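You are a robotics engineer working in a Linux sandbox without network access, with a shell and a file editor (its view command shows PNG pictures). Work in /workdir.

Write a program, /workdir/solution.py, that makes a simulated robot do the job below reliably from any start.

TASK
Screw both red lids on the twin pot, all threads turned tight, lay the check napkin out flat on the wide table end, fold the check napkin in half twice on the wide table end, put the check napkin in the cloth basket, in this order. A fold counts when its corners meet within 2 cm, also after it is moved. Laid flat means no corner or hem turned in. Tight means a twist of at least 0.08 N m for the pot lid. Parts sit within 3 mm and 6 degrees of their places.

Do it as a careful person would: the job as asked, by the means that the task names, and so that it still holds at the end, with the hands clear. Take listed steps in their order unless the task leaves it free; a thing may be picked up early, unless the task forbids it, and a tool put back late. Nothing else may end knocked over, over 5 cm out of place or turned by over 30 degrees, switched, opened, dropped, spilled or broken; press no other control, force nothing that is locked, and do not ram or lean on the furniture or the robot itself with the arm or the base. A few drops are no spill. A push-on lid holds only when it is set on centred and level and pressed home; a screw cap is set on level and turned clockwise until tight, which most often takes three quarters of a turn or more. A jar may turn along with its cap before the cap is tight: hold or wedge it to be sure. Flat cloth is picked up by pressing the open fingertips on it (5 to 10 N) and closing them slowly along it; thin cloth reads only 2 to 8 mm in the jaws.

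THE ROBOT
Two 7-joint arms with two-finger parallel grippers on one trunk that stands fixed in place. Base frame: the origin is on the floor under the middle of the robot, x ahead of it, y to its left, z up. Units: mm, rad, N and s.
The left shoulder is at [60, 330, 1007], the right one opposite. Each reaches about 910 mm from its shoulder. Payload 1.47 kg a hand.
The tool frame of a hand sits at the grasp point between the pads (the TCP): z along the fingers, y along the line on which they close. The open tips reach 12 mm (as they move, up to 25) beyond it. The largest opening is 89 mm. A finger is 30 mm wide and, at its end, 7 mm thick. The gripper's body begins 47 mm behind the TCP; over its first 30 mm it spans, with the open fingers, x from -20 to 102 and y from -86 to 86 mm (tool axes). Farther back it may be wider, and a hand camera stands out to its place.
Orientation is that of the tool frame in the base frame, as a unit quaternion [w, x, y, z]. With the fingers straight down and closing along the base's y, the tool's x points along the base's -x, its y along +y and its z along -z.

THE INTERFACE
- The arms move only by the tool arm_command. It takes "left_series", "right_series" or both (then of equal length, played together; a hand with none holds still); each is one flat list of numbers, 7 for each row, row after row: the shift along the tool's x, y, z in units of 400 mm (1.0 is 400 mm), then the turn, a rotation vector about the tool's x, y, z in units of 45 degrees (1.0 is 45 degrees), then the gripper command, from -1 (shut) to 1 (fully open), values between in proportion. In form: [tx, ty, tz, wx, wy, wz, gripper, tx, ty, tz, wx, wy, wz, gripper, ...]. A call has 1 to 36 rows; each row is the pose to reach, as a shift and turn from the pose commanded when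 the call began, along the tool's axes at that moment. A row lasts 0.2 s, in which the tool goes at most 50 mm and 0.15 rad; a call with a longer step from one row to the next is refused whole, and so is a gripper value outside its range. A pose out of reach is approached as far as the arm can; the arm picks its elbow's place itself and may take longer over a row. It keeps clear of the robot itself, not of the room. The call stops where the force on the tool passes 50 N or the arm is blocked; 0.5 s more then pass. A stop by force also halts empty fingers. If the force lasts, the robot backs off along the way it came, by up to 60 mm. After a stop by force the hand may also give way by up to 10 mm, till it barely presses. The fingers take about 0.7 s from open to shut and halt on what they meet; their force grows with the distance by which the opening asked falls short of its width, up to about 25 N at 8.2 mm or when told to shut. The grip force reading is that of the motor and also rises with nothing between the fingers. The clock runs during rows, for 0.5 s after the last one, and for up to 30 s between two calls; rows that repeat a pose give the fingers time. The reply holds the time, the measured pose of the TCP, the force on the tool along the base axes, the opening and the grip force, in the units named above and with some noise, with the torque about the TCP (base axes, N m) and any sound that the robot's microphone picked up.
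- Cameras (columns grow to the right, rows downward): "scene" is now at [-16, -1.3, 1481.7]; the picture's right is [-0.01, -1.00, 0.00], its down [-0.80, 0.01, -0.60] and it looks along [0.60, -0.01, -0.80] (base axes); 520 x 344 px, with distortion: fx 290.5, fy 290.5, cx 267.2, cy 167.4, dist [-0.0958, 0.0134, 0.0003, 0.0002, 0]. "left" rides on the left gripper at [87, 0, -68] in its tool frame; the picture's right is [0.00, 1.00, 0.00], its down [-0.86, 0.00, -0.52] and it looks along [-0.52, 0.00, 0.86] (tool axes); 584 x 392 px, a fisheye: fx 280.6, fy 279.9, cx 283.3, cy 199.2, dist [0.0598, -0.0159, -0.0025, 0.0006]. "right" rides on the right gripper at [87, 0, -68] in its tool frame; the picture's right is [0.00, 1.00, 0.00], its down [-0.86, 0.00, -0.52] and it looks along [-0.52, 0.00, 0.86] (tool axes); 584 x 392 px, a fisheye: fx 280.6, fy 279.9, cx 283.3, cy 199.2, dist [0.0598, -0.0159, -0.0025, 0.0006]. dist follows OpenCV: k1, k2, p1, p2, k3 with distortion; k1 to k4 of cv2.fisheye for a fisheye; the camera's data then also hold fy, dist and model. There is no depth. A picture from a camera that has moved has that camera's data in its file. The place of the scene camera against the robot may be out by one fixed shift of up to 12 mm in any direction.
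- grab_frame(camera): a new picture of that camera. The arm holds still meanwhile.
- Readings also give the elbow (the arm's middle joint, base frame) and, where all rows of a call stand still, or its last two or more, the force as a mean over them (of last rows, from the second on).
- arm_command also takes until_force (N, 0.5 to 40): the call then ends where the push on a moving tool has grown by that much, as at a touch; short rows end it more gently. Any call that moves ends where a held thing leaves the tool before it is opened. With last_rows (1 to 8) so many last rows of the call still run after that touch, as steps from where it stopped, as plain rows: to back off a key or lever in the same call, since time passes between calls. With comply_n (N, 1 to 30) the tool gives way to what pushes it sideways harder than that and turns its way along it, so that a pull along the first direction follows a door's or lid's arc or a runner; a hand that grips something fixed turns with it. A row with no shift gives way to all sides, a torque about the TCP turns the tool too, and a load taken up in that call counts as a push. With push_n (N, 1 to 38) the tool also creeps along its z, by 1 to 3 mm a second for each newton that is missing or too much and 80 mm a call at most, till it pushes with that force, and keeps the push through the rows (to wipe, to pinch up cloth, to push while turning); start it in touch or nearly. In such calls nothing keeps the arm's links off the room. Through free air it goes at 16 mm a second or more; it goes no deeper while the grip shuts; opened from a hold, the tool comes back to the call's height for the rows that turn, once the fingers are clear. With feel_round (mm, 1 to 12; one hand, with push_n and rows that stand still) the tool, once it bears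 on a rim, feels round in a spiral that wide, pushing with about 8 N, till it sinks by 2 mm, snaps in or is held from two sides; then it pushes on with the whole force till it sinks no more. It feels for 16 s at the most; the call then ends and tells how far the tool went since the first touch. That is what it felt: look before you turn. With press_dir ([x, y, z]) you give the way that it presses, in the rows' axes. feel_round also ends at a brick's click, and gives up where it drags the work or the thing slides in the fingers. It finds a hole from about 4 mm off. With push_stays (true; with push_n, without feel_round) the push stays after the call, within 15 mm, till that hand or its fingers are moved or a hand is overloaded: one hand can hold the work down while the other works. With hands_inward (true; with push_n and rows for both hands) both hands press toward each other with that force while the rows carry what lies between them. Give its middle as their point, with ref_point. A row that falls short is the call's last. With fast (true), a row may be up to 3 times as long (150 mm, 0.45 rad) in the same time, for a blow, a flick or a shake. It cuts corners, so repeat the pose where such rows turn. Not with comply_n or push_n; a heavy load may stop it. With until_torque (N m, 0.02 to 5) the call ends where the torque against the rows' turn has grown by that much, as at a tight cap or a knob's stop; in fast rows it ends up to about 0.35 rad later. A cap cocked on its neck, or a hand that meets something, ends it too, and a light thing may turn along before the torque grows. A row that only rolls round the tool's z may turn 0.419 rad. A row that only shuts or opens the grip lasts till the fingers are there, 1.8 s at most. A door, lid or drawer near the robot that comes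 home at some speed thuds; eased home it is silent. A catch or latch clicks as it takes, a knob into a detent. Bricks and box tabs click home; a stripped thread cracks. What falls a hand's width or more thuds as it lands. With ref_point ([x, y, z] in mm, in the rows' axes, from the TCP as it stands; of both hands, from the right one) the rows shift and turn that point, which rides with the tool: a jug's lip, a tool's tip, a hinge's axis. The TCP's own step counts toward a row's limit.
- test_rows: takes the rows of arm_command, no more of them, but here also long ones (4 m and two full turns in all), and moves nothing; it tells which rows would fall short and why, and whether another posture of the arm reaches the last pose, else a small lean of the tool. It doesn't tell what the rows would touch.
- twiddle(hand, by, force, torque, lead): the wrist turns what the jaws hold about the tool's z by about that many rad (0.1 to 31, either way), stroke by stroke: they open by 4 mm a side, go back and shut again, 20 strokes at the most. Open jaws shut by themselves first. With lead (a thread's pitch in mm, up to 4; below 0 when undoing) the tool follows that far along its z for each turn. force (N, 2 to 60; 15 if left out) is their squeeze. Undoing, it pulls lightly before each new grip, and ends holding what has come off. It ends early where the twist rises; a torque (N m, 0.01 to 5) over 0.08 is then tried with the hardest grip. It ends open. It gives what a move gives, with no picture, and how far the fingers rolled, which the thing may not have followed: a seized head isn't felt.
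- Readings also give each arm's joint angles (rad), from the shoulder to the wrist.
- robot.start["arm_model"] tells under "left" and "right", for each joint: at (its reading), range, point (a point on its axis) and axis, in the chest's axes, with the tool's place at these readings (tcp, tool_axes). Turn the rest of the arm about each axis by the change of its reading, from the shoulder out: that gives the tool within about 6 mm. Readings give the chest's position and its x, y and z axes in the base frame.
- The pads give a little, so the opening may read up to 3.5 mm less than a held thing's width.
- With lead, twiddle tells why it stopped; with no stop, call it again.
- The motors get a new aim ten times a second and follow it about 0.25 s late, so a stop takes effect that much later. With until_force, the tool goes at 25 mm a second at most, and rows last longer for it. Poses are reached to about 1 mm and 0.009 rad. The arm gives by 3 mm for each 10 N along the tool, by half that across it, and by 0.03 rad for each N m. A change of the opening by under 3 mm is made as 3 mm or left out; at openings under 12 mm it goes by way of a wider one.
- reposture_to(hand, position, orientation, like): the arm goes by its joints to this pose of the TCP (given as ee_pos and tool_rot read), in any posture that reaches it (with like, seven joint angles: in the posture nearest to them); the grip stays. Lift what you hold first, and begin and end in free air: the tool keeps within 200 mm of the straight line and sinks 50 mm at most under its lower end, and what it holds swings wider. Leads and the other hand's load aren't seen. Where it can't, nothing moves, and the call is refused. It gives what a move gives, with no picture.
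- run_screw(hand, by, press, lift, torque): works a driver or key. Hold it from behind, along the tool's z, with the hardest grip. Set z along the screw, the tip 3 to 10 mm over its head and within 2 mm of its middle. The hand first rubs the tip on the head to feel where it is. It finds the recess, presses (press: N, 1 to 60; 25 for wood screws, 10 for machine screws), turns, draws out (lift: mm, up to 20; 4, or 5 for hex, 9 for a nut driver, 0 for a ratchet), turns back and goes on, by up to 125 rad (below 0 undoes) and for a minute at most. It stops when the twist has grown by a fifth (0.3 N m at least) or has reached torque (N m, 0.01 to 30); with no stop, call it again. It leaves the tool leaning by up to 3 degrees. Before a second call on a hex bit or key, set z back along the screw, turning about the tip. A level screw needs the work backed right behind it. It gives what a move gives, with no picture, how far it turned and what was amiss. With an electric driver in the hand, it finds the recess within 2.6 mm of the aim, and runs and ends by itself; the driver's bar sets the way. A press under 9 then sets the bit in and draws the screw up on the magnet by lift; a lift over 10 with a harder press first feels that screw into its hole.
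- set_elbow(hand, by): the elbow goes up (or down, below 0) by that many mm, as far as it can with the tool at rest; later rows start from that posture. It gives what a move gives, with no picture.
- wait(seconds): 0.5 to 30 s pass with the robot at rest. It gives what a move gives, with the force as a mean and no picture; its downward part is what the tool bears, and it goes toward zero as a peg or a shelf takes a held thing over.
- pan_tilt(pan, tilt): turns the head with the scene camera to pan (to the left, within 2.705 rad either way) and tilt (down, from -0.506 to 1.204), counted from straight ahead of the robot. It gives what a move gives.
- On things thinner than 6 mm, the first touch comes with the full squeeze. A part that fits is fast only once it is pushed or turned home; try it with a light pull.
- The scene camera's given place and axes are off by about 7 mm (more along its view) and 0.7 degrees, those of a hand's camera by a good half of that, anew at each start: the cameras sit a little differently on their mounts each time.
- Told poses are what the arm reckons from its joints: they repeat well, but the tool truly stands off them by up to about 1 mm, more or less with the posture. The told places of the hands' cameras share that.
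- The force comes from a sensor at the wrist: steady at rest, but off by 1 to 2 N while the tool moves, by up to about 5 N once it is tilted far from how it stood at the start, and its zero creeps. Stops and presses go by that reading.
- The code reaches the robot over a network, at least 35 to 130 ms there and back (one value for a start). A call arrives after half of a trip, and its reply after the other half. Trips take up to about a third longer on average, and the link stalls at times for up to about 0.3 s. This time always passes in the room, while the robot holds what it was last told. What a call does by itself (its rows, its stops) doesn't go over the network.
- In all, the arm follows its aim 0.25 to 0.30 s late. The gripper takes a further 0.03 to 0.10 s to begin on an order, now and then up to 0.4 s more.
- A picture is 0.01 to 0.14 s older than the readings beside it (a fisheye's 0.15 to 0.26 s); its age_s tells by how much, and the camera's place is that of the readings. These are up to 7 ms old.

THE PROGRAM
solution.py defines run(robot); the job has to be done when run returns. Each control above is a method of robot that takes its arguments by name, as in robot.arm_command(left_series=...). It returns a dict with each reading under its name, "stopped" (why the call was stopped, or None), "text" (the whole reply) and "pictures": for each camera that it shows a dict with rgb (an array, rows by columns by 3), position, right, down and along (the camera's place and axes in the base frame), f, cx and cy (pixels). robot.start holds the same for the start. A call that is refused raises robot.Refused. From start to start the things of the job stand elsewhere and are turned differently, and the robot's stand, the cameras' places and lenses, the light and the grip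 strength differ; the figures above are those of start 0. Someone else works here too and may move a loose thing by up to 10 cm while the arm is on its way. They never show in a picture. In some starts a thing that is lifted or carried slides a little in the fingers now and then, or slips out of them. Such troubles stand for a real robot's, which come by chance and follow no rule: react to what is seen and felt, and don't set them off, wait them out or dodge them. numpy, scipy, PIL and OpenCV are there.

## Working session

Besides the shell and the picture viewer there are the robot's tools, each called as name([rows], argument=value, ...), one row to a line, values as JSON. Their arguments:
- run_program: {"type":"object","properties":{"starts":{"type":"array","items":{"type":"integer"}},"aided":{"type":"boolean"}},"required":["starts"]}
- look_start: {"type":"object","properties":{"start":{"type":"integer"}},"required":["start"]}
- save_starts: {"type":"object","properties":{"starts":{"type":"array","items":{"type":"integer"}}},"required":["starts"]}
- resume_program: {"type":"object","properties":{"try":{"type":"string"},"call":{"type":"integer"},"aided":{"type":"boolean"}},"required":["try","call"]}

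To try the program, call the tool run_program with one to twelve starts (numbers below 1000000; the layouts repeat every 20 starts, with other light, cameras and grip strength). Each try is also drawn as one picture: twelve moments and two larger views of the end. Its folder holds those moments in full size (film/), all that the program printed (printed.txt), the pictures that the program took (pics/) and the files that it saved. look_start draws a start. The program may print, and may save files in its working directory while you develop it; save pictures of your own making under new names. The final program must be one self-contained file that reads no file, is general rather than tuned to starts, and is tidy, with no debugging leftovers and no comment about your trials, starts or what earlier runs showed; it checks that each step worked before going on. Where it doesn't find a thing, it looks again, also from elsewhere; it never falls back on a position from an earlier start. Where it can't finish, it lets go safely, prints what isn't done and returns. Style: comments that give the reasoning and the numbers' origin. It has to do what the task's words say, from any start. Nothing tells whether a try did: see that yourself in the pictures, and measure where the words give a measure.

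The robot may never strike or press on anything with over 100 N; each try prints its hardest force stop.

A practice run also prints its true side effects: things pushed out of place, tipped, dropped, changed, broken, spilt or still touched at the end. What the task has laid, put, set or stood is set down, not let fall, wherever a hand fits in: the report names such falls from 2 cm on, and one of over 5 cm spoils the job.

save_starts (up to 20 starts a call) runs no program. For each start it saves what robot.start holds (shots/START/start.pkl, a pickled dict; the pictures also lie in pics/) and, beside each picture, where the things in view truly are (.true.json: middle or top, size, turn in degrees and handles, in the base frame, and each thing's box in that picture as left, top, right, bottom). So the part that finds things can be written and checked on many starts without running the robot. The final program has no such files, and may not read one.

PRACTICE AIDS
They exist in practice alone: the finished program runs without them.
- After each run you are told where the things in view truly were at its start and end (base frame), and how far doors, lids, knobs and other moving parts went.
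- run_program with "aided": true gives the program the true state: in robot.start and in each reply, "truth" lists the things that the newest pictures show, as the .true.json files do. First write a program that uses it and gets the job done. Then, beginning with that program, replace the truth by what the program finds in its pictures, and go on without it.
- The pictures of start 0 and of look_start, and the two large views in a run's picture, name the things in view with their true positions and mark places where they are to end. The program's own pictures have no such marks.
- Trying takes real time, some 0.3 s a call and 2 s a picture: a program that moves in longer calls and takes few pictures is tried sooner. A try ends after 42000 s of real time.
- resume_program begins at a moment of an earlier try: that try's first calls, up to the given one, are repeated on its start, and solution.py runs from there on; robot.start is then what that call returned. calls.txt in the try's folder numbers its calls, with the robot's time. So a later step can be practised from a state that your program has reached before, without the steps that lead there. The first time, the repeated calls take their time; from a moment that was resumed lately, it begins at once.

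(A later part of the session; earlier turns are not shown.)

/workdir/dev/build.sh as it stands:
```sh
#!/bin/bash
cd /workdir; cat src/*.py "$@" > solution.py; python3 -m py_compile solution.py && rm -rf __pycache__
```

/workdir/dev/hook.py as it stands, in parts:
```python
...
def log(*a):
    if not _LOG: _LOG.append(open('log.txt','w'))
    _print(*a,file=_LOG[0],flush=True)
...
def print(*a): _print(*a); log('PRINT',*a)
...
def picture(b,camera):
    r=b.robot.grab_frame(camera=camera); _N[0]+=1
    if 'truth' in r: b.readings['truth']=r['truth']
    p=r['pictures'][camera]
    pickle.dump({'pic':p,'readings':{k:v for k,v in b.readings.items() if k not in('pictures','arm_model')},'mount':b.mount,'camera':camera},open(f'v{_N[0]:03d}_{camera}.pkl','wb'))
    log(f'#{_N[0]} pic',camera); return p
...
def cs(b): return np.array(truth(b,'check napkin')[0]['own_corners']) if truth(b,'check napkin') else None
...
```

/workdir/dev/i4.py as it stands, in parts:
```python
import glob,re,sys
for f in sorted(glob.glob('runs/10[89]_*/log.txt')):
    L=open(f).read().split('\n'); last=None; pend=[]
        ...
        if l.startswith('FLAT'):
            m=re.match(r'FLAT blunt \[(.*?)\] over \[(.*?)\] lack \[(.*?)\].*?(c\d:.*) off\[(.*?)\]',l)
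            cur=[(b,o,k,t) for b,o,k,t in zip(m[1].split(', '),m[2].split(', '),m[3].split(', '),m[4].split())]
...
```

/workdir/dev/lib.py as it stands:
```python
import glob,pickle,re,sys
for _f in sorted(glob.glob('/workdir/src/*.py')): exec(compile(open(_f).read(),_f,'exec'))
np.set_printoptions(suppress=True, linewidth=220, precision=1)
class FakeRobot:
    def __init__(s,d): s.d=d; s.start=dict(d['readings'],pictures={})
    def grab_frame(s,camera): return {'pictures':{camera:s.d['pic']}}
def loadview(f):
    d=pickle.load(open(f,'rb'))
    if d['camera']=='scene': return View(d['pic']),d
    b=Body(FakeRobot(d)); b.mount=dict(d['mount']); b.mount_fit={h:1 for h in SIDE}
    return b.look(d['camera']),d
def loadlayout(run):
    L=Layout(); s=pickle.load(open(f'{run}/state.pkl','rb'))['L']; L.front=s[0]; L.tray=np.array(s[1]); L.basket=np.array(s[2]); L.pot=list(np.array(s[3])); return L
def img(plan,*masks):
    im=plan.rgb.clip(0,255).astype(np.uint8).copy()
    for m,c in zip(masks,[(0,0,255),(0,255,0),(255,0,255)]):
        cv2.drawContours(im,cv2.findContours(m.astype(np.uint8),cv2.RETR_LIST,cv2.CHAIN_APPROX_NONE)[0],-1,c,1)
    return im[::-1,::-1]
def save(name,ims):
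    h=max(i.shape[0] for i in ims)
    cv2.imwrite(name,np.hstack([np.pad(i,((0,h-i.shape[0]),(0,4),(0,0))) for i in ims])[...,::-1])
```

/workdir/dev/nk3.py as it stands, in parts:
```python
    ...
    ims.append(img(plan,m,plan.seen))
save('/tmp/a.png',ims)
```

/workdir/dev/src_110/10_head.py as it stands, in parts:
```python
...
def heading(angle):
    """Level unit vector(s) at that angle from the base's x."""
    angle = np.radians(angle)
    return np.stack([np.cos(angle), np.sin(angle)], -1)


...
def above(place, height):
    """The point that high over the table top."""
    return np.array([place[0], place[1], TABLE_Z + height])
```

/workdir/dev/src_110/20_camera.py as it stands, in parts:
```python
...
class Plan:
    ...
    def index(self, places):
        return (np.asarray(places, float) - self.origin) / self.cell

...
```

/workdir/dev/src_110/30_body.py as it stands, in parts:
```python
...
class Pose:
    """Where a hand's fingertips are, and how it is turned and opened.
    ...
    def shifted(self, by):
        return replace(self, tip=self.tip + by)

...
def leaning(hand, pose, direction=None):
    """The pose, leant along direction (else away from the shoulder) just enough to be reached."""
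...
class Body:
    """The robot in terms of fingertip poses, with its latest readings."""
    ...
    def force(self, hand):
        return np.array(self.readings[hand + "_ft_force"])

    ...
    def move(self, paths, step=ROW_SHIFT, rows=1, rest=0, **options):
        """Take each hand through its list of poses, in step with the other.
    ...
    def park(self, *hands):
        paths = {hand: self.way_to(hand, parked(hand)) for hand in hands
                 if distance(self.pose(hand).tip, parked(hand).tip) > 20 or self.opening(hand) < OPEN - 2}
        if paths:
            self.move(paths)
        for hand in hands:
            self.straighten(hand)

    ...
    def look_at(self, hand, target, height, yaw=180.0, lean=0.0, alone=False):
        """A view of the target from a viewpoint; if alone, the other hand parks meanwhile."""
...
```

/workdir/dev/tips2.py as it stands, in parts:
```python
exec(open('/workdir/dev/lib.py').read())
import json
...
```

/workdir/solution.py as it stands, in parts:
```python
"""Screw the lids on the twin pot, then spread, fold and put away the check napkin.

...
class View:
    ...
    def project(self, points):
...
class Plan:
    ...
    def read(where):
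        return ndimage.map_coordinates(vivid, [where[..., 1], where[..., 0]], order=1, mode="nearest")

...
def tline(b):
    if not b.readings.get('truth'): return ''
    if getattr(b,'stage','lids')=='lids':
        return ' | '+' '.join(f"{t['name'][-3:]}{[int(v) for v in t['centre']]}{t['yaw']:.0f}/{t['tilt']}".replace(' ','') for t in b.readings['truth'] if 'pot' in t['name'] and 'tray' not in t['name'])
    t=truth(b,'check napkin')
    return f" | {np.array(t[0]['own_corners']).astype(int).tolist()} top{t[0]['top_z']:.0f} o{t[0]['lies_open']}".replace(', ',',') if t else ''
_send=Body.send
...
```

```bash
cd /workdir; ls runs | tail -3; cut -c1-260 runs/112_start227/log.txt; ls runs/112_start227; cmp solution.py dev/final_110.py
```

```text
110_start231
111_start228
112_start227
#1 t=364.9 R[349,-439,240] y180 l[0,0] e1.6 op88.8 F[0.2,0.1,0.1] tz0.0 j=[0.5,-0.8,-0.7,2.5,-0.4,1.3,0.1]     | [[496,220,721],[506,-184,731],[771,-182,721],[762,221,721]] top731 o0.96
#2 pic scene
#3 t=370.5 R[523,17,302] y180 l[20,0] e0.9 op88.8 F[0.2,-0.1,-0.1] tz0.01 j=[0.8,0.1,-0.1,1.8,-0.3,1.0,0.8] L[350,440,240] y180 l[0,0] e0.5 op88.8 F[0.3,0.3,0.3] tz0.02 j=[-0.8,-0.6,0.3,2.5,0.2,1.2,-0.6]     | [[496,220,721],[506,-184,731],[771,-182,721],[762,
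#4 pic right
gap 518 [480.  30.]
SEEN [[505, 224], [503, -176], [773, -182], [776, 235]] sides [400, 270, 417, 271] gaps [2, 2, 4, 10] area 0.995
#5 t=373.1 R[636,-8,304] y180 l[10,6] e1.0 op88.8 F[0.2,0.1,0.1] tz0.01 j=[0.6,0.5,-0.2,1.2,0.1,1.2,0.5] L[350,440,240] y180 l[0,0] e0.6 op88.8 F[0.1,0.1,0.2] tz0.01 j=[-0.8,-0.6,0.4,2.5,0.2,1.2,-0.6]     | [[496,220,721],[506,-184,731],[771,-182,721],[762,221
#6 pic right
#7 t=379.0 R[563,24,321] y350 l[4,2] e0.6 op88.8 F[0.3,0.1,0.2] tz0.01 j=[0.4,0.5,0.3,1.2,-0.1,1.4,-2.3] L[350,440,241] y180 l[0,0] e0.7 op88.8 F[-0.2,0.6,0.3] tz0.01 j=[-0.8,-0.6,0.4,2.5,0.2,1.2,-0.6]     | [[496,220,721],[506,-184,731],[771,-182,721],[762,22
#8 pic right
FLAT blunt [14, 9, 15, 25] over [11, 11, 9, 26] lack [4, 40, 11, 88] shear -8.4 c0:in-4z1 c1:in4z11 c2:in2z1 c3:in12z1 off[-4. -6.] tskew 8 0.96
TRUE [[496.0, 220.0, 721.0], [506.0, -184.0, 731.0], [771.0, -182.0, 721.0], [762.0, 221.0, 721.0]] est [[503.0, 224.10000610351562], [501.79998779296875, -175.8000030517578], [771.4000244140625, -181.3000030517578], [774.5, 235.6999969482422]]
WAY down A
#9 t=383.1 L[732,234,37] y180 l[0,0] e1.5 op88.8 F[0.2,0.5,0.5] tz0.02 j=[-0.2,1.0,0.5,1.1,-0.5,1.1,0.4]     | [[496,220,721],[506,-184,731],[771,-182,721],[762,221,721]] top731 o0.96
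#10 pic left
#11 t=387.9 L[774.0,286.8,-4.9] y90 l[4,-21] e2.5 op89.2 F[0.8,-1.9,4.4] tz0.11 j=[-0.4,1.3,0.9,0.9,-0.6,1.1,-1.5]     | [[496,220,721],[506,-184,731],[771,-182,721],[762,221,721]] top731 o0.96
#12 pic left
#13 t=390.7 reposture left [-0.449, 1.337, 0.874, 0.934, -0.552, 1.063, -1.457] [-0.082, 1.154, 0.058, 0.948, 0.367, 1.026, -1.817] 
IRON {'l': 'down', 'r': 'flat'} [3, 1] 0
>> iron
#14 t=398.4 L[777,226,50] y135 l[3,-3] e0.7 op0.0 F[0.3,0.3,0.0] tz0.0 j=[0.2,1.1,-0.2,0.8,0.3,1.2,-0.8] R[524,-153,45] y135 l[0,0] e0.8 op0.0 F[0.1,0.1,0.3] tz0.01 j=[0.6,0.4,-0.2,2.1,0.1,0.7,1.1]     | [[496,220,721],[506,-184,731],[771,-182,721],[762,221,72
#15 t=400.8 L[777.4,227.3,11.4] y135 l[3,-3] e0.4 op0.0 F[0.1,0.3,0.1] tz0.0 j=[0.2,1.2,-0.2,0.8,0.3,1.1,-0.8] R[524.9,-153.1,5.3] y135 l[0,0] e0.4 op0.0 F[0.3,0.0,0.1] tz0.0 j=[0.5,0.5,-0.2,2.1,0.1,0.6,1.0]  {'until_force': 8}   | [[496,220,721],[506,-184,731
#16 t=402.8 L[761.3,226.4,4.5] y135 l[3,-3] e0.7 op0.0 F[0.1,0.4,0.0] tz0.01 j=[0.2,1.1,-0.2,1.0,0.3,1.0,-0.8] R[524.5,-152.4,3.1] y135 l[0,0] e0.5 op0.0 F[0.3,-0.1,-0.1] tz0.0 j=[0.5,0.5,-0.2,2.1,0.2,0.6,1.0]     | [[496,220,721],[505,-183,730],[771,-182,721]
#17 t=405.4 L[774.8,225.8,0.1] y135 l[3,-3] e4.7 op0.0 F[-1.2,0.3,4.8] tz0.01 j=[0.2,1.2,-0.2,0.9,0.3,1.1,-0.8] R[525.9,-152.1,0.7] y135 l[0,0] e2.8 op0.0 F[-0.5,0.6,5.1] tz0.0 j=[0.5,0.5,-0.2,2.1,0.2,0.6,1.0]  {'push_n': 5.5}   | [[508,228,721],[504,-182,729]
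#18 t=406.5 L[773,226,46] y135 l[5,-3] e4.6 op0.0 F[0.0,0.6,0.0] tz0.0 j=[0.2,1.1,-0.2,1.0,0.2,1.0,-0.8] R[524,-152,48] y135 l[0,0] e3.5 op0.0 F[0.0,0.0,-0.1] tz0.0 j=[0.6,0.4,-0.2,2.1,0.1,0.7,1.1]     | [[508,228,721],[505,-183,730],[771,-182,721],[772,218,72
#19 t=410.1 R[636,-8,303] y180 l[10,6] e1.0 op88.8 F[0.0,0.0,-0.3] tz0.0 j=[0.6,0.5,-0.1,1.2,0.0,1.2,0.5] L[349,440,237] y180 l[0,0] e3.0 op88.8 F[0.0,0.5,0.2] tz0.01 j=[0.1,-0.6,-0.4,2.5,-0.3,1.2,-0.1]     | [[508,228,721],[505,-183,730],[771,-182,721],[772,2
#20 pic right
#21 t=416.1 R[563,24,323] y350 l[3,2] e0.9 op88.8 F[0.0,-0.2,-0.2] tz0.01 j=[0.3,0.5,0.4,1.2,-0.2,1.5,-2.3] L[349,440,240] y180 l[0,0] e0.8 op88.8 F[0.0,0.9,0.3] tz0.01 j=[0.1,-0.6,-0.4,2.5,-0.3,1.2,-0.1]     | [[508,228,721],[505,-183,730],[771,-182,721],[772
#22 pic right
FLAT blunt [11, 9, 12, 28] over [9, 11, 9, 25] lack [18, 46, 1, 78] shear -8.6 c0:in-4z1 c1:in3z10 c2:in1z1 c3:in15z1 off[-1. -6.] tskew 5 0.98
TRUE [[508.0, 228.0, 721.0], [505.0, -183.0, 730.0], [771.0, -182.0, 721.0], [772.0, 218.0, 721.0]] est [[512.7999877929688, 232.1999969482422], [501.20001220703125, -175.39999389648438], [769.0999755859375, -181.3000030517578], [786.7000122070312, 231.8999938
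WAY down B
#23 t=420.1 L[746,231,39] y180 l[0,0] e2.0 op88.8 F[0.4,0.3,0.2] tz0.01 j=[0.3,1.0,-0.2,1.0,0.2,1.1,0.1]     | [[508,228,721],[505,-183,730],[771,-182,721],[772,218,721]] top730 o0.98
#24 pic left
#25 t=424.7 L[787.0,281.3,-0.9] y90 l[8,-21] e6.5 op88.8 F[-2.0,-2.4,6.6] tz0.11 j=[-0.2,1.1,0.2,1.0,0.2,0.9,-1.8]     | [[508,228,721],[505,-183,730],[771,-182,721],[772,218,721]] top730 o0.98
#26 pic left
IRON {'l': 'down', 'r': 'flat'} [3, 1] 0
>> iron
#27 t=432.0 L[787,227,45] y135 l[7,7] e6.3 op0.0 F[0.4,0.9,0.0] tz-0.01 j=[0.3,1.1,-0.2,0.9,0.0,1.1,-0.6] R[524,-152,44] y135 l[0,0] e0.8 op0.0 F[-0.2,0.0,0.1] tz0.0 j=[0.5,0.4,-0.1,2.1,0.1,0.6,1.1]     | [[508,228,721],[505,-183,730],[771,-182,721],[772,218,7
#28 t=434.2 L[788.2,224.6,11.2] y135 l[7,7] e0.7 op0.0 F[0.6,0.5,-0.4] tz0.01 j=[0.3,1.2,-0.2,0.8,0.0,1.0,-0.6] R[524.5,-152.5,5.8] y135 l[0,0] e0.7 op0.0 F[0.1,-0.4,0.1] tz0.01 j=[0.5,0.5,-0.1,2.1,0.1,0.6,1.1]  {'until_force': 8}   | [[508,228,721],[505,-183,
#29 t=436.1 L[770.9,224.7,4.2] y135 l[7,7] e0.8 op0.0 F[0.7,0.4,-0.1] tz0.02 j=[0.3,1.1,-0.2,1.0,0.0,0.9,-0.6] R[524.0,-152.5,2.3] y135 l[0,0] e0.7 op0.0 F[0.2,0.0,0.2] tz0.01 j=[0.5,0.5,-0.1,2.1,0.1,0.5,1.1]     | [[508,228,721],[504,-183,728],[771,-182,721],
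#30 t=438.7 L[785.6,225.7,0.2] y135 l[7,7] e5.0 op0.0 F[-1.2,0.4,6.0] tz0.01 j=[0.3,1.2,-0.2,0.9,0.0,1.0,-0.6] R[525.0,-152.2,0.8] y135 l[0,0] e1.8 op0.0 F[-0.8,0.4,5.5] tz0.0 j=[0.5,0.5,-0.1,2.1,0.1,0.5,1.1]  {'push_n': 5.5}   | [[520,233,721],[504,-181,728],
#31 t=439.8 L[784,227,45] y135 l[9,7] e5.6 op0.0 F[0.6,0.4,-0.2] tz0.01 j=[0.3,1.1,-0.2,1.0,0.0,1.0,-0.6] R[524,-153,48] y135 l[0,0] e3.3 op0.0 F[0.3,-0.1,0.6] tz0.01 j=[0.5,0.4,-0.1,2.1,0.1,0.6,1.1]     | [[520,232,721],[505,-178,729],[772,-185,721],[784,218,
#32 t=443.6 R[637,-7,303] y180 l[10,6] e1.3 op88.8 F[0.0,0.1,0.1] tz0.01 j=[0.5,0.5,0.0,1.2,-0.0,1.2,0.5] L[351,441,240] y180 l[0,0] e1.2 op88.5 F[-0.1,0.3,0.3] tz0.01 j=[0.1,-0.6,-0.4,2.5,-0.2,1.2,-0.1]     | [[520,232,721],[505,-178,729],[772,-185,721],[784,
#33 pic right
#34 t=449.6 R[563,24,323] y350 l[3,2] e1.1 op88.8 F[0.1,-0.1,0.2] tz0.0 j=[0.3,0.5,0.5,1.2,-0.2,1.5,-2.2] L[350,441,240] y180 l[0,0] e0.9 op88.5 F[0.1,0.5,0.5] tz0.01 j=[0.1,-0.6,-0.4,2.5,-0.2,1.2,-0.1]     | [[520,232,721],[505,-178,729],[772,-185,721],[784,2
#35 pic right
FLAT blunt [9, 9, 12, 21] over [9, 9, 11, 25] lack [27, 17, 3, 46] shear -9.5 c0:in-3z1 c1:in2z9 c2:in1z1 c3:in14z1 off[-1. -5.] tskew 3 0.98
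TRUE [[520.0, 232.0, 721.0], [505.0, -178.0, 729.0], [772.0, -185.0, 721.0], [784.0, 218.0, 721.0]] est [[524.7000122070312, 236.1999969482422], [503.20001220703125, -172.3000030517578], [770.2999877929688, -184.5], [797.2999877929688, 230.89999389648438]]
WAY down -
#36 t=453.7 L[754,230,33] y180 l[4,-1] e2.5 op88.5 F[0.1,1.0,-0.1] tz-0.01 j=[0.3,1.0,-0.2,1.2,0.2,1.0,0.1]     | [[520,232,721],[505,-178,729],[772,-185,721],[784,218,721]] top729 o0.98
#37 pic left
#38 t=458.2 L[796.7,279.2,2.0] y90 l[11,-21] e8.8 op89.2 F[-3.0,-3.8,9.0] tz0.16 j=[-0.2,1.1,0.3,1.1,0.2,0.8,-1.8]     | [[520,232,721],[505,-178,729],[772,-185,721],[784,218,721]] top729 o0.98
#39 pic left
PRINT real 1210
calls.txt
film
film.png
log.txt
pics
printed.txt
solution.py
state.pkl
v002_scene.pkl
v004_right.pkl
v006_right.pkl
v008_right.pkl
v010_left.pkl
v012_left.pkl
v020_right.pkl
v022_right.pkl
v024_left.pkl
v026_left.pkl
v033_right.pkl
v035_right.pkl
v037_left.pkl
v039_left.pklcmp: EOF on ‘dev/final_110.py’ after byte 89875, line 1800
```

```bash
cd /workdir && cp dev/final_110.py solution.py && cat > /tmp/cu.py <<'EOF'
exec(open('/workdir/dev/lib.py').read())
run=sys.argv[1]; ims=[]
for n in sys.argv[2:]:
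    f=glob.glob(f'{run}/v{int(n):03d}_*.pkl')[0]; v,p=loadview(f)
    t=[t for t in p['readings']['truth'] if t['name']=='check napkin'][0]; c=np.array(t['own_corners'])[3]
    u=v.project([c])[0]; im=p['pic']['rgb'].copy()
    big=cv2.getRectSubPix(im,(130,130),tuple(map(float,u))); big=cv2.resize(big,None,fx=4,fy=4,interpolation=cv2.INTER_CUBIC)
    cv2.circle(big,(260,260),4,(0,255,255),1); cv2.putText(big,n,(4,16),0,0.6,(255,255,255),1); ims.append(big)
cv2.imwrite('/tmp/a.png',np.vstack([np.hstack(ims[0::2]),np.hstack(ims[1::2])])[...,::-1])
EOF
python3 /tmp/cu.py runs/112_start227 10 12 24 26 37 39
```

```text
(no output)
```

View /tmp/a.png

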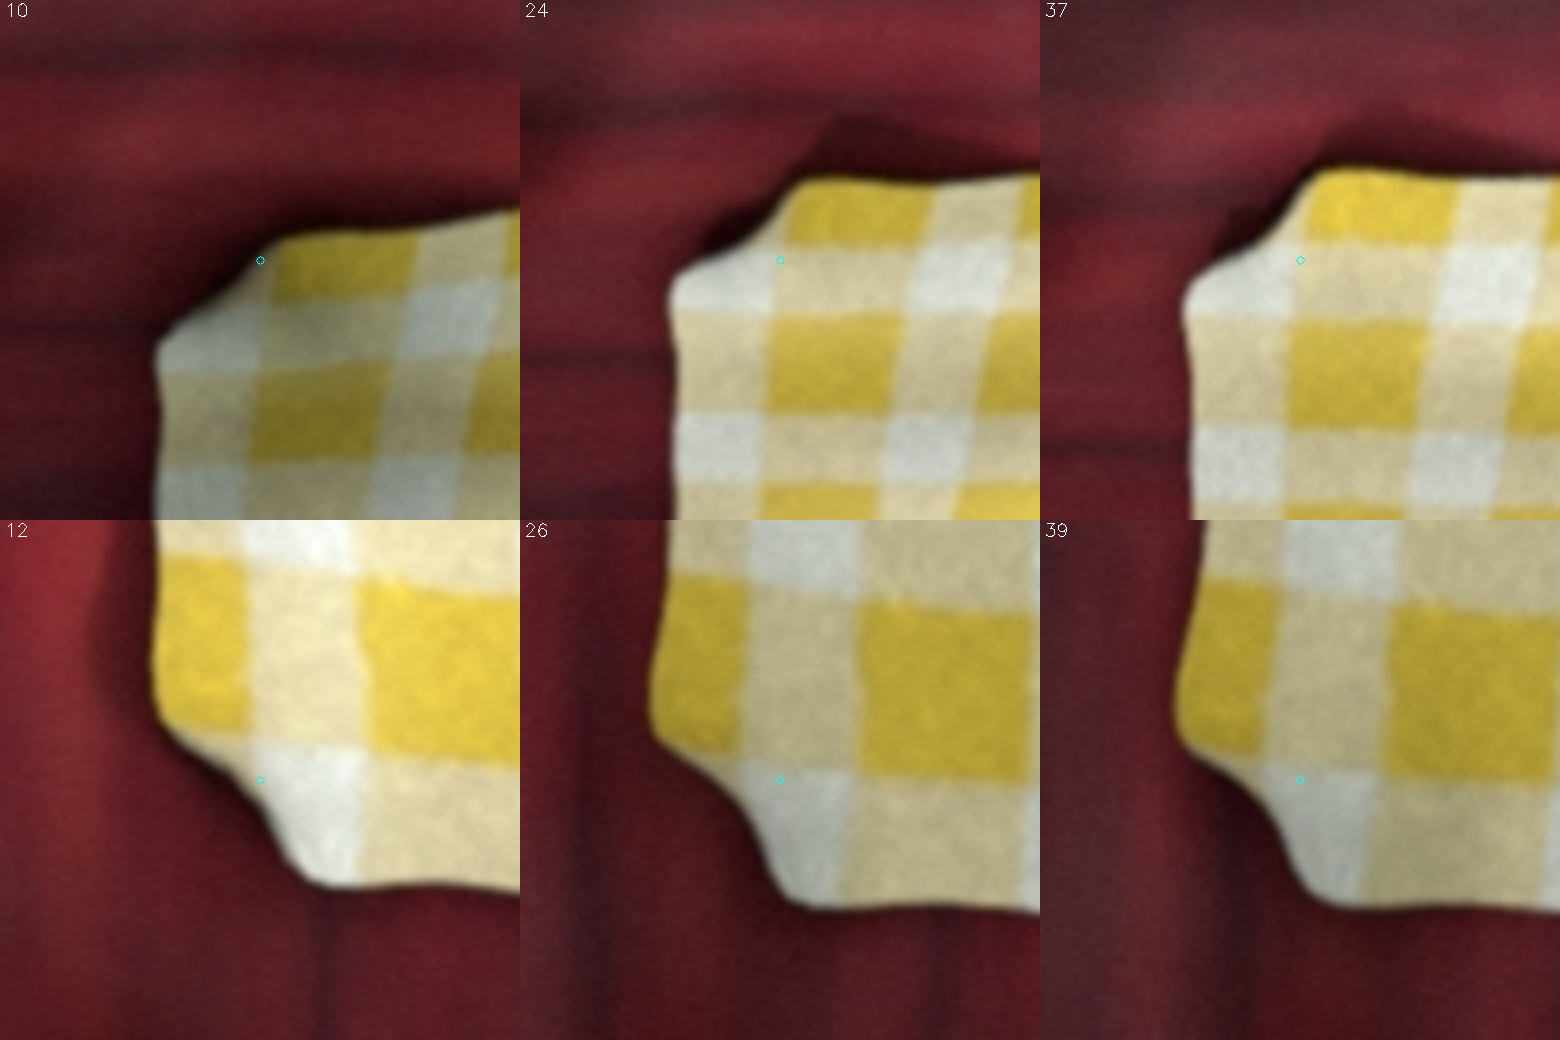

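```bash
cd /workdir
grep -E "^#(15|16|17|18|28|29|30|31) " runs/112_start227/log.txt | sed -E 's/ op.*\|/ |/'; cat dev/lib.py; sed -n 1,200p src/20_camera.py
```

```text
#15 t=400.8 L[777.4,227.3,11.4] y135 l[3,-3] e0.4 | [[496,220,721],[506,-184,731],[771,-182,721],[762,221,721]] top731 o0.96
#16 t=402.8 L[761.3,226.4,4.5] y135 l[3,-3] e0.7 | [[496,220,721],[505,-183,730],[771,-182,721],[760,219,720]] top730 o0.96
#17 t=405.4 L[774.8,225.8,0.1] y135 l[3,-3] e4.7 | [[508,228,721],[504,-182,729],[771,-182,721],[773,217,720]] top729 o0.98
#18 t=406.5 L[773,226,46] y135 l[5,-3] e4.6 | [[508,228,721],[505,-183,730],[771,-182,721],[772,218,721]] top730 o0.98
#28 t=434.2 L[788.2,224.6,11.2] y135 l[7,7] e0.7 | [[508,228,721],[505,-183,730],[771,-182,721],[772,218,721]] top730 o0.98
#29 t=436.1 L[770.9,224.7,4.2] y135 l[7,7] e0.8 | [[508,228,721],[504,-183,728],[771,-182,721],[771,217,721]] top728 o0.98
#30 t=438.7 L[785.6,225.7,0.2] y135 l[7,7] e5.0 | [[520,233,721],[504,-181,728],[772,-185,721],[785,216,720]] top728 o0.98
#31 t=439.8 L[784,227,45] y135 l[9,7] e5.6 | [[520,232,721],[505,-178,729],[772,-185,721],[784,218,721]] top729 o0.98
import glob,pickle,re,sys
for _f in sorted(glob.glob('/workdir/src/*.py')): exec(compile(open(_f).read(),_f,'exec'))
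np.set_printoptions(suppress=True, linewidth=220, precision=1)
class FakeRobot:
    def __init__(s,d): s.d=d; s.start=dict(d['readings'],pictures={})
    def grab_frame(s,camera): return {'pictures':{camera:s.d['pic']}}
def loadview(f):
    d=pickle.load(open(f,'rb'))
    if d['camera']=='scene': return View(d['pic']),d
    b=Body(FakeRobot(d)); b.mount=dict(d['mount']); b.mount_fit={h:1 for h in SIDE}
    return b.look(d['camera']),d
def loadlayout(run):
    L=Layout(); s=pickle.load(open(f'{run}/state.pkl','rb'))['L']; L.front=s[0]; L.tray=np.array(s[1]); L.basket=np.array(s[2]); L.pot=list(np.array(s[3])); return L
def img(plan,*masks):
    im=plan.rgb.clip(0,255).astype(np.uint8).copy()
    for m,c in zip(masks,[(0,0,255),(0,255,0),(255,0,255)]):
        cv2.drawContours(im,cv2.findContours(m.astype(np.uint8),cv2.RETR_LIST,cv2.CHAIN_APPROX_NONE)[0],-1,c,1)
    return im[::-1,::-1]
def save(name,ims):
    h=max(i.shape[0] for i in ims)
    cv2.imwrite(name,np.hstack([np.pad(i,((0,h-i.shape[0]),(0,4),(0,0))) for i in ims])[...,::-1])

# ---------------------------------------------------------------- cameras

# A hand camera's nominal mount in the tool frame: its place, and its right, down and along.
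MOUNT_PLACE = np.array([87.0, 0.0, -68.0])
MOUNT_PITCH = 31.2
MOUNT_AXES = Rotation.from_euler("y", -MOUNT_PITCH, degrees=True).apply([[0, 1, 0], [-1, 0, 0], [0, 0, 1]])


class View:
    """A picture with its lens and the camera's place."""

    def __init__(self, picture, place=None, axes=None):
        self.rgb = picture["rgb"]
        self.place = np.array(picture["position"] if place is None else place, float)
        self.axes = np.array([picture[k] for k in ("right", "down", "along")] if axes is None else axes, float)
        self.focal = np.array([picture["f"], picture.get("fy", picture["f"])])
        self.centre = np.array([picture["cx"], picture["cy"]])
        self.dist = np.array(picture["dist"], float)
        self.fisheye = picture["model"] == "fisheye"
        self.cast = np.zeros(2)    # what light and camera add to a plan's redness and blueness
        # Pixels that show the room. The fisheye goes dark 310 px from its centre.
        rows, columns = np.indices(self.rgb.shape[:2])
        self.clear = (np.hypot(columns - self.centre[0], rows - self.centre[1]) < 310).astype(np.uint8)

    def project(self, points):
        x, y, z = np.moveaxis((np.asarray(points, float) - self.place) @ self.axes.T, -1, 0)
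        k = self.dist
        if self.fisheye:
            radius = np.hypot(x, y) + 1e-9
            angle = np.arctan2(radius, z)
            scale = angle * np.polyval([k[3], k[2], k[1], k[0], 1], angle ** 2) / radius
            u, v = x * scale, y * scale
        else:
            x, y = x / np.maximum(z, 1e-3), y / np.maximum(z, 1e-3)
            r2 = x * x + y * y
            scale = np.polyval([k[4], k[1], k[0], 1], r2)
            u = x * scale + 2 * k[2] * x * y + k[3] * (r2 + 2 * x * x)
            v = y * scale + 2 * k[3] * x * y + k[2] * (r2 + 2 * y * y)
        return np.stack([u, v], -1) * self.focal + self.centre

    def sample(self, points):
        """Colours at a 2-D array of points, and whether each of them is in sight."""
        pixels = np.clip(self.project(points), -1e4, 1e4).astype(np.float32)
        rgb = cv2.remap(self.rgb.astype(np.float32), pixels, None, cv2.INTER_LINEAR)
        return rgb, cv2.remap(self.clear, pixels, None, cv2.INTER_NEAREST) > 0

    def onto(self, points, z):
        """Where the sight lines through these points meet the level z."""
        rays = np.asarray(points, float) - self.place
        return (self.place + rays * (z - self.place[2]) / rays[..., 2:])[..., :2]

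    def turned(self, axes):
        """The same view in other axes, given as rows."""
        view = copy(self)
        view.place, view.axes = axes @ self.place, self.axes @ axes.T
        return view


def wall_axes(toward):
    """Up, left and back: in these axes a sheet that hangs across that direction lies level."""
    return np.array([[0, 0, 1], [*across(toward), 0], [*-toward, 0]])


class Plan:
    """A view redrawn from straight above, true to scale for things on the level z."""

    def __init__(self, view, centre, half, z=TABLE_Z + 2, cell=1.0):
        self.view, self.z, self.cell = view, z, cell
        half = np.broadcast_to(half, 2)
        self.origin = np.asarray(centre[:2], float) - half
        self.xy = self.origin + cell * np.moveaxis(np.indices((2 * half / cell).astype(int) + 1), 0, -1)
        self.rgb, self.seen = view.sample(np.dstack([self.xy, np.full(self.xy.shape[:2], z)]))
        # Log ratios to green depend little on light and shade. (redness, blueness): table (1.0, 0.1),
        # tray (-0.7, -0.4), basket (0.2, -0.4), napkin from white (0, -0.1) to yellow (0.15, -0.9).
        # The 4 tames dark noise.
        logs = np.log(cv2.GaussianBlur(self.rgb, (0, 0), 0.8) + 4)
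        self.redness, self.blueness = (logs[..., channel] - logs[..., 1] - cast for channel, cast in zip((0, 2), view.cast))

    def index(self, places):
        return (np.asarray(places, float) - self.origin) / self.cell

    def at(self, layer, places):
        """A layer's values at these places; zero off the plan."""
        return ndimage.map_coordinates(layer.astype(np.float32), np.moveaxis(self.index(places), -1, 0), order=1)

    def inside(self, polygon):
        """Mask of the convex hull of these places."""
        mask = np.zeros(self.seen.shape, np.uint8)
        hull = cv2.convexHull(np.round(self.index(polygon)[:, ::-1]).astype(np.int32))
        return cv2.fillConvexPoly(mask, hull, 1) > 0

    def disc(self, diameter):
        size = 2 * int(diameter / self.cell / 2) + 1
        return cv2.getStructuringElement(cv2.MORPH_ELLIPSE, (size, size))

    def opened(self, mask, diameter):
        return cv2.morphologyEx(mask.astype(np.uint8), cv2.MORPH_OPEN, self.disc(diameter)) > 0

    def closed(self, mask, diameter):
        return cv2.morphologyEx(mask.astype(np.uint8), cv2.MORPH_CLOSE, self.disc(diameter)) > 0

    def grown(self, mask, by):
        return cv2.dilate(mask.astype(np.uint8), self.disc(2 * by)) > 0

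    def shrunk(self, mask, by):
        return ~self.grown(~mask, by)

    def mean(self, layer, weight, sigma):
        """A layer's local mean over the masked or weighted cells."""
        total, count = (cv2.GaussianBlur((weight * part).astype(np.float32), (0, 0), sigma / self.cell)
                        for part in (layer, 1))
        return total / (count + 1e-9)

    def area(self, mask):
        return float(mask.sum()) * self.cell ** 2


def best_patch(mask, weight=None):
    """The connected part of a mask that holds the most weight (or area)."""
    labels, count = ndimage.label(mask)
    if not count:
        return mask
    return labels == 1 + np.argmax(ndimage.sum(mask if weight is None else weight, labels, range(1, count + 1)))


def mounted_view(picture, error):
    """A hand camera's view in the tool frame; error is its mount's shift (mm) and turn (rad)."""
    return View(picture, MOUNT_PLACE + error[:3], Rotation.from_rotvec(error[3:]).apply(MOUNT_AXES))


def finger_outline(opening):
    """Points on the open fingers' silhouette, the edges' directions and a point inside (tool frame).

    The four edges of a finger: its end, the end and the rear side of its pad, and its back."""
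    face = opening / 2 + 1.3       # the pad's rounded border lies this far behind its face
    edges = [((15, face + 2, 11), (15, face + 5, 11), 4),
             ((12, face + 0.25, 12), (-10, face + 0.25, 12), 10),
             ((-15, face - 0.15, 8), (-15, face - 0.15, -14), 10),
             ((15, face + 7.5, 10), (15, face + 7.5, -1), 7)]
    rows = [np.array([point, unit(np.subtract(end, start)), (0, face + 2, 0)]) * [1, side, 1]
            for side in (1, -1) for start, end, count in edges for point in np.linspace(start, end, count)]
    return np.moveaxis(np.array(rows), 1, 0)


def find_finger_edges(picture, opening, error, search):
    """Where the fingers' outline shows in a picture: pixels, outward normals and which are good."""
    view = mounted_view(picture, error)
    points, directions, inner = finger_outline(opening)
    pixels = view.project(points)
    normals = (view.project(points + directions) - pixels)[:, ::-1] * [1, -1]
    normals /= np.linalg.norm(normals, axis=1, keepdims=True)
    normals *= np.sign(((pixels - view.project(inner)) * normals).sum(1))[:, None]
    # The fingers are dark and grey; everything behind them is brighter or more colourful.
    rgb = view.rgb.astype(np.float32)
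    vivid = ndimage.gaussian_filter(np.sqrt(2 * rgb.max(2) - rgb.min(2)), 0.7)

    def read(where):
        return ndimage.map_coordinates(vivid, [where[..., 1], where[..., 0]], order=1, mode="nearest")

    shifts = np.moveaxis(np.indices((2 * search + 1,) * 2) - search, 0, -1).reshape(-1, 1, 2)
    for finger in (points[:, 1] > 0, points[:, 1] < 0):
        tried, out = pixels[finger] + shifts, normals[finger]
        score = np.clip(read(tried + 1.5 * out) - read(tried - 1.5 * out), -1, 2)
        score -= 0.15 * np.clip(read(tried - 3 * out) - 8, 0, 9)
        pixels[finger] = tried[score.sum(1).argmax()]
    offsets = np.arange(-3, 3.01, 0.1)
    lines = pixels[:, None] + offsets[:, None] * normals[:, None]
    rise = read(lines + 0.8 * normals[:, None]) ** 2 - read(lines - 0.8 * normals[:, None]) ** 2
    best = rise.argmax(1)
    good = (rise.max(1) > 12) & (best > 0) & (best < len(offsets) - 1)
    return lines[np.arange(len(best)), best], normals, good


def colour_cast(view, opening):
    """A picture's cast, from the grey pads of the open fingers (view in the tool frame).

    Dark greys overstate it by half, which the 15 offsets; in plain light they have (0, -0.06)."""
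    pads = [[(x, side * opening / 2, z) for x in range(-10, 11) for z in range(-20, 7)] for side in (1, -1)]
    logs = np.log(view.sample(pads)[0].mean((0, 1)) + 15)
    return logs[[0, 2]] - logs[1] - [0.0, -0.06]


def mount_error(picture, opening):
    """How a hand camera really sits, from its own open fingers, and what share of their outline fits.

    Mounts are off by some 4 mm and 0.4 degrees (the weak priors), too much for a lid on its neck."""
    error, points = np.zeros(6), finger_outline(opening)[0]
    for search in (24, 0):
        pixels, normals, good = find_finger_edges(picture, opening, error, search)

        def misfit(guess):
            gaps = ((mounted_view(picture, guess).project(points) - pixels) * normals).sum(1)
            return np.concatenate([good * gaps, guess[:3] / 4, guess[3:] / 0.005])

        error = least_squares(misfit, error, loss="cauchy", f_scale=0.5 + search / 8,
                              x_scale=[1, 1, 1, 0.005, 0.005, 0.005]).x
    return error, np.mean(good & (np.abs(misfit(error)[:len(good)]) < 0.7))
```

```bash
cd /workdir && cat > /tmp/tri.py <<'EOF'
exec(open('/workdir/dev/lib.py').read())
def tri(run,obs):
    vs=[]
    for n,xy in obs:
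        v,p=loadview(glob.glob(f'{run}/v{n:03d}_*.pkl')[0]); t=[t for t in p['readings']['truth'] if t['name']=='check napkin'][0]; c=np.array(t['own_corners'])[3]
        vs.append((v,v.project([c])[0]+(np.array(xy)-260)/4))
    r=least_squares(lambda q: np.concatenate([v.project([q])[0]-u for v,u in vs]),c)
    return r.x-c,np.abs(r.fun).max().round(1),[v.place.round() for v,_ in vs]
run='runs/112_start227'
print('far end',tri(run,[(10,(278,242)),(12,(160,198))]))
print('short end',tri(run,[(10,(159,345)),(12,(315,362))]))
print('far end',tri(run,[(24,(280,184)),(26,(136,212))]))
print('short end',tri(run,[(24,(153,280)),(26,(285,380))]))
EOF
python3 /tmp/tri.py
```

```text
far end (array([ 9., -2., 16.]), np.float64(4.0), [array([819., 234., 850.]), array([768., 234., 828.])])
short end (array([-3.7, 11. , 15.8]), np.float64(3.8), [array([819., 234., 850.]), array([768., 234., 828.])])
far end (array([11.8, -3. ,  3.8]), np.float64(3.0), [array([835., 232., 847.]), array([774., 230., 832.])])
short end (array([-2.8, 12.3, -0.3]), np.float64(2.1), [array([835., 232., 847.]), array([774., 230., 832.])])
```

```bash
cd /workdir && cat > dev/i5.py <<'EOF'
import glob,re,sys,numpy as np
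np.set_printoptions(suppress=True,precision=0)
def tr(l):
    m=re.search(r'\| (\[\[.*?\]\])',l); return np.array(eval(m[1])) if m else None
for f in sorted(glob.glob('runs/10[89]_*/log.txt')+glob.glob('runs/09[68]_*/log.txt')):
    L=open(f).read().split('\n'); t=None; seq=None
    for l in L:
        if l.startswith('#') and tr(l) is not None and tr(l).shape==(4,3): t=tr(l)
        if l.startswith('>> lay_back'): seq=[]
        if l.startswith('SEEN') and seq is not None:
            c=np.array(eval(l[5:l.index(' sides')])); k=np.linalg.norm(t[:,:2]-c[3],axis=1).argmin(); k2=np.linalg.norm(t[:,:2]-c[2],axis=1).argmin()
            seq.append(f"c{k} d{(t[k,:2]-c[3])} z{t[k,2]-720} hem{np.linalg.norm(t[k]-t[k2]):.0f} gap{l.split('gaps ')[1].split(']')[0].split()[-1]}")
        if l.startswith('FLAT') and seq is not None:
            m=re.findall(r'c\d:in-?\d+z-?\d+',l); b=re.match(r'FLAT blunt \[(.*?)\]',l)[1].split(', ')
            if m and int(b[3])>20: print(f[5:17],' -> '.join(seq),'|',m[3],b[3])
            seq=None
EOF
python3 dev/i5.py
```

```text
096_start160 c3 d[-11 -11] z1 hem408 gap10 -> c3 d[-13  -8] z1 hem407 gap10 | c3:in8z1 25
096_start164 c3 d[-11  -8] z1 hem406 gap9 -> c3 d[-13  -8] z1 hem407 gap8 | c3:in10z1 28
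096_start167 c3 d[-7 -5] z1 hem407 gap9 -> c3 d[-7 -4] z1 hem406 gap8 | c3:in7z1 26
096_start169 c3 d[-1 -3] z1 hem404 gap6 -> c3 d[ 1 -2] z1 hem409 gap5 | c3:in3z1 24
096_start170 c3 d[-7 -4] z1 hem402 gap7 -> c3 d[-9 -5] z1 hem407 gap7 | c3:in7z1 26
096_start171 c3 d[-7 -4] z1 hem408 gap7 -> c3 d[-9 -5] z1 hem410 gap7 | c3:in5z1 26
098_start172 c3 d[-10  -3] z1 hem360 gap8 -> c3 d[-11  -3] z1 hem369 gap5 | c3:in8z1 25
098_start175 c3 d[-13  -8] z1 hem406 gap9 -> c3 d[-19 -12] z1 hem405 gap13 | c3:in15z1 25
098_start177 c3 d[-9 -8] z1 hem409 gap9 -> c3 d[-11  -6] z1 hem408 gap7 | c3:in6z1 26
098_start179 c3 d[-7 -3] z1 hem410 gap7 -> c3 d[-12  -1] z1 hem412 gap7 | c3:in7z1 25
098_start180 c3 d[-10  -8] z1 hem405 gap9 -> c3 d[-17  -7] z1 hem404 gap11 | c3:in15z1 26
098_start182 c3 d[-6 -7] z1 hem403 gap7 -> c3 d[-8 -7] z1 hem407 gap6 | c3:in5z1 24
108_start184 c3 d[-6 -7] z1 hem403 gap7 -> c3 d[-7 -7] z1 hem408 gap7 | c3:in5z1 28
108_start185 c3 d[-13  -6] z1 hem408 gap11 -> c3 d[-19  -5] z1 hem406 gap12 | c3:in11z1 25
108_start187 c3 d[-10  -7] z1 hem409 gap13 -> c3 d[-6 -6] z1 hem410 gap8 | c3:in6z1 25
108_start187 c3 d[-5 -6] z1 hem410 gap9 -> c3 d[-4 -6] z1 hem411 gap7 | c3:in6z1 24
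108_start188 c3 d[-8 -6] z1 hem404 gap8 -> c3 d[-14  -6] z1 hem404 gap9 | c3:in12z1 26
108_start189 c3 d[-8 -5] z1 hem409 gap7 -> c3 d[-11  -7] z1 hem407 gap8 | c3:in9z1 25
108_start194 c3 d[-4 -2] z1 hem402 gap5 -> c3 d[-7 -3] z1 hem406 gap6 | c3:in2z1 24
109_start198 c3 d[-9 -3] z1 hem405 gap7 -> c3 d[-15  -5] z1 hem408 gap11 | c3:in9z1 25
109_start199 c3 d[-12  -4] z1 hem405 gap9 -> c3 d[-15  -2] z1 hem409 gap8 | c3:in8z1 26
109_start201 c3 d[-10  -6] z1 hem403 gap9 -> c3 d[-9 -6] z1 hem408 gap7 | c3:in9z1 28
109_start202 c3 d[-7 -6] z1 hem405 gap7 -> c3 d[-9 -8] z1 hem407 gap8 | c3:in6z1 26
109_start207 c3 d[-11 -10] z1 hem409 gap9 -> c3 d[-13  -8] z1 hem406 gap8 | c3:in7z1 28
109_start209 c3 d[-10  -6] z1 hem408 gap11 -> c3 d[-12  -4] z1 hem407 gap8 | c3:in7z1 26
109_start209 c3 d[-6 -4] z1 hem411 gap9 -> c3 d[-3 -1] z1 hem412 gap5 | c3:in-1z1 21
109_start211 c3 d[-4 -7] z1 hem401 gap6 -> c3 d[-5 -7] z1 hem407 gap6 | c3:in2z1 25
```

```bash
cd /workdir && grep -n -A28 "^def turn_over" dev/src_096/60_spread.py; grep -n -B6 -A10 "turn_over(" dev/src_096/60_spread.py | tail -50; for r in runs/096_*; do echo $r $(grep -E "^(>> turn_over|>> take_|>> lay_back|FLAT|PRINT)" $r/log.txt | sed -E 's/^FLAT.*(c.:in\S+ c.:in\S+ c.:in\S+ c.:in\S+).*/[\1]/; s/^>> //' | tr '\n' ' ') | cut -c1-700; done | grep turn_over
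```

```text
355:def turn_over(body, layout):
356-    """Lay the hanging napkin away from the robot, which brings its other face up."""
357-    span = hand_span(body) - 6
358-    carry_both(body, layout, span, [(20, SHORT + 5)], step=35, rest=2)
359-    carry_both(body, layout, span, [(80, 228), (140, 195), (285, 60), (320, 20)], step=22)
360-    let_go(body, *SIDE)
361-
362-
363-def spread(body, layout):
364-    """Work from any heap to a napkin that lies flat and square, and return its corners.
365-
366-    The tips keep their creases. One that curls down can be ironed out, but not one that stands up:
367-    for that the napkin is turned over, twice at most."""
368-    step, draws, turns = None, 0, 0
369-    for _ in range(24):
370-        try:
371-            napkin = overview(body, layout)
372-            corners = napkin.corners()
373-            if draws and corners[2:, 0].min() < layout.front + NEAR_HEM + SHORT - 14:
374-                draws -= 1
375-                draw_out(body, layout, napkin)
376-                continue
377-            draws, lies_open = 0, napkin.area > 0.85 * LONG * SHORT
378-            if lies_open and napkin.face() == layout.bad_face and turns < 2:
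379-                step, turns = turn_over, turns + 1
380-                take_near_hem(body, layout, napkin)
381-                turn_over(body, layout)
382-            elif step not in (smooth, turn_over) and is_flat(napkin) and corners[:, 0].min() > layout.front + 10:
383-                step = smooth
349-        if tucked[list(longer.values())].any():
350-            iron(body, layout, corners, tucked, longer, 0)
351-        if tucked[list(shorter.values())].any() or abs(shear) > limit:
352-            iron(body, layout, corners, tucked, shorter, abs(shear))
353-
354-
355:def turn_over(body, layout):
356-    """Lay the hanging napkin away from the robot, which brings its other face up."""
357-    span = hand_span(body) - 6
358-    carry_both(body, layout, span, [(20, SHORT + 5)], step=35, rest=2)
359-    carry_both(body, layout, span, [(80, 228), (140, 195), (285, 60), (320, 20)], step=22)
360-    let_go(body, *SIDE)
361-
362-
363-def spread(body, layout):
364-    """Work from any heap to a napkin that lies flat and square, and return its corners.
365-
--
375-                draw_out(body, layout, napkin)
376-                continue
377-            draws, lies_open = 0, napkin.area > 0.85 * LONG * SHORT
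378-            if lies_open and napkin.face() == layout.bad_face and turns < 2:
379-                step, turns = turn_over, turns + 1
380-                take_near_hem(body, layout, napkin)
381:                turn_over(body, layout)
382-            elif step not in (smooth, turn_over) and is_flat(napkin) and corners[:, 0].min() > layout.front + 10:
383-                step = smooth
384-                corners, curled = smooth(body, layout, napkin.middle)
385-                layout.bad_face = napkin.face() if curled else -napkin.face()
386-                if not curled or turns == 2:
387-                    return corners
388-            else:
389-                step = take_near_hem if lies_open and step is not take_near_hem else take_long_hem
390-                step(body, layout, napkin)
391-                lay_back(body, layout)
runs/096_start161 take_long_hem lay_back take_near_hem turn_over take_near_hem turn_over take_long_hem lay_back [c0:in-1z1 c1:in4z7 c2:in-1z1 c3:in6z17] [c0:in0z1 c1:in1z7 c2:in-1z1 c3:in5z16] take_crest PRINT done PRINT real 2158
runs/096_start162 take_long_hem lay_back take_near_hem PRINT napkin: the napkin is not in the fingers take_long_hem lay_back take_near_hem lay_back take_long_hem lay_back take_near_hem turn_over take_near_hem PRINT napkin: the napkin is not in the fingers take_long_hem PRINT napkin: found no long hem PRINT TIME UP PRINT real 3361
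runs/096_start165 take_long_hem lay_back take_near_hem turn_over take_near_hem turn_over take_long_hem lay_back [c0:in2z1 c1:in10z12 c2:in2z5 c3:in10z15] [c0:in1z1 c1:in10z11 c2:in1z5 c3:in12z15] take_crest PRINT done PRINT real 1803
runs/096_start166 take_long_hem lay_back [c3:in10z10 c2:in-2z1 c1:in0z1 c0:in-3z1] [c3:in8z7 c2:in-2z1 c1:in-1z1 c0:in-1z1] [c3:in10z7 c2:in-3z1 c1:in-0z1 c0:in-2z1] [c3:in10z7 c2:in-3z1 c1:in0z1 c0:in-1z1] [c3:in8z7 c2:in-2z1 c1:in-0z1 c0:in-3z1] [c3:in11z7 c2:in-3z1 c1:in0z1 c0:in-2z1] take_near_hem turn_over take_near_hem turn_over take_long_hem lay_back [c3:in8z8 c2:in-1z2 c1:in-3z1 c0:in4z1] [c3:in6z8 c2:in-1z2 c1:in-3z2 c0:in2z1] PRINT napkin: the far hand holds the upper layer only take_long_hem PRINT napkin: found no long hem take_long_hem lay_back PRINT TIME UP PRINT real 3409
runs/096_start168 take_long_hem lay_back take_near_hem turn_over take_near_hem turn_over take_long_hem PRINT napkin: found no long hem take_long_hem PRINT napkin: the napkin is not in the fingers take_long_hem lay_back [c1:in0z1 c0:in4z1 c3:in9z10 c2:in-0z1] [c1:in3z0 c0:in2z1 c3:in7z10 c2:in-0z1] [c1:in1z0 c0:in2z1 c3:in7z10 c2:in-0z1] take_crest PRINT done PRINT real 3104
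runs/096_start170 take_long_hem lay_back take_near_hem turn_over take_near_hem turn_over take_long_hem lay_back [c0:in4z1 c1:in1z1 c2:in-2z9 c3:in7z1] [c0:in2z2 c1:in2z1 c2:in-2z8 c3:in6z2] [c0:in1z2 c1:in1z1 c2:in-2z8 c3:in6z2] take_crest PRINT done PRINT real 1576
```

```bash
cd /workdir && cat > dev/q25.py <<'EOF'

def stroke(b,ideal,stations,yaw=135):
    poses=[leaning('left',Pose(above(ideal-[a,s],h),yaw),heading(yaw-180)) for a,s,h in stations]
    b.move({'left':[leaning('left',poses[0].shifted([0,0,60])),poses[0].shifted([0,0,10])]},rest=2); b.picture('left')
    for p,st in zip(poses,stations):
        b.move({'left':[p]},rows=2,rest=2); b.picture('left'); log('ST',st,(cs(b)[3]-[*ideal,720]).round(1).tolist(),b.force('left').tolist())
    b.move({'left':[leaning('left',poses[-1].shifted([0,0,25]))]},rest=2); b.picture('left'); log('UP',(cs(b)[3]-[*ideal,720]).round(1).tolist())
def run(robot):
    b=Body(robot); b.stage='nap'; b.picture('right'); ideal=cs(b)[3,:2]+[10.5,11]
    b.park('right')
    for st in STS:
        stroke(b,ideal,st)
        b.look_at('left',above(ideal,0),160,180,0); log('AFTER',(cs(b)[3]-[*ideal,720]).round(1).tolist())
        if (ideal-cs(b)[3,:2]).sum()<14: break
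        ideal=cs(b)[3,:2]+[11.5,12]
    print('real',round(_time.time()-_T0))
STS=[[(-1,7,11),(4,7,9.4),(10,7,7.5),(15,7,3)],[(5,5,11),(7,7,9),(11,11,9),(15,15,8.5),(19,19,6),(21,21,3)]]
EOF
dev/build.sh dev/hook.py dev/q25.py
```

```text
(no output)
```

resume_program(try="110_start227", call=162, aided=true)

```text
start 227: the program ran to its end; ended at 396 s after 34 calls; force stops 0; side effects: none; picture: runs/113_start227/film.png
truly, at the start (base frame, mm): twin pot middle [690.0, -310.0, 759.0], turned -90.0 degrees; pot lid middle [585.0, -265.0, 731.0], turned -90.0 degrees; pot lid middle [585.0, -355.0, 731.0], turned -90.0 degrees; check napkin middle [681.0, 21.0, 739.0], its own corners [[618.0, 74.0, 724.0], [660.0, -60.0, 731.0], [633.0, -90.0, 738.0], [725.0, 94.0, 721.0]], 30% lying open; wide table end top [665.0, 0.0, 720.0], turned 90.0 degrees; cloth basket top [643.0, 409.0, 724.0], turned -89.0 degrees; dish cloth middle [581.0, -601.0, 723.0], its own corners [[644.0, -657.0, 721.0], [645.0, -650.0, 723.0], [642.0, -650.0, 724.0], [639.0, -655.0, 725.0]], 27% lying open; food container middle [760.0, -590.0, 746.0], turned 94.0 degrees; cloth basket middle [643.0, 409.0, 737.0], turned -89.0 degrees
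truly, at the end (base frame, mm): twin pot middle [690.0, -311.0, 759.0], turned -86.0 degrees; pot lid middle [687.0, -270.0, 790.0], turned -92.0 degrees; pot lid middle [692.0, -352.0, 790.0], turned -78.0 degrees; check napkin middle [638.0, 23.0, 721.0], its own corners [[496.0, 220.0, 721.0], [506.0, -184.0, 731.0], [771.0, -182.0, 721.0], [761.0, 220.0, 721.0]], 96% lying open; wide table end top [665.0, 0.0, 720.0], turned 90.0 degrees; cloth basket top [643.0, 409.0, 724.0], turned -89.0 degrees; cloth basket middle [643.0, 409.0, 737.0], turned -89.0 degrees; ribbed bowl middle [1020.0, 279.0, 761.0], turned 90.0 degrees; wide bowl middle [1012.0, 124.0, 761.0], turned 90.0 degrees; pastry brush middle [795.0, 540.0, 726.0], turned -94.0 degrees; dish cloth middle [581.0, -601.0, 723.0], its own corners [[644.0, -657.0, 721.0], [645.0, -650.0, 723.0], [642.0, -650.0, 724.0], [639.0, -655.0, 725.0]], 27% lying open; pot tray middle [637.0, -310.0, 726.0], turned -90.0 degrees; square plate middle [1030.0, -101.0, 738.0], turned 90.0 degrees
real 64
```

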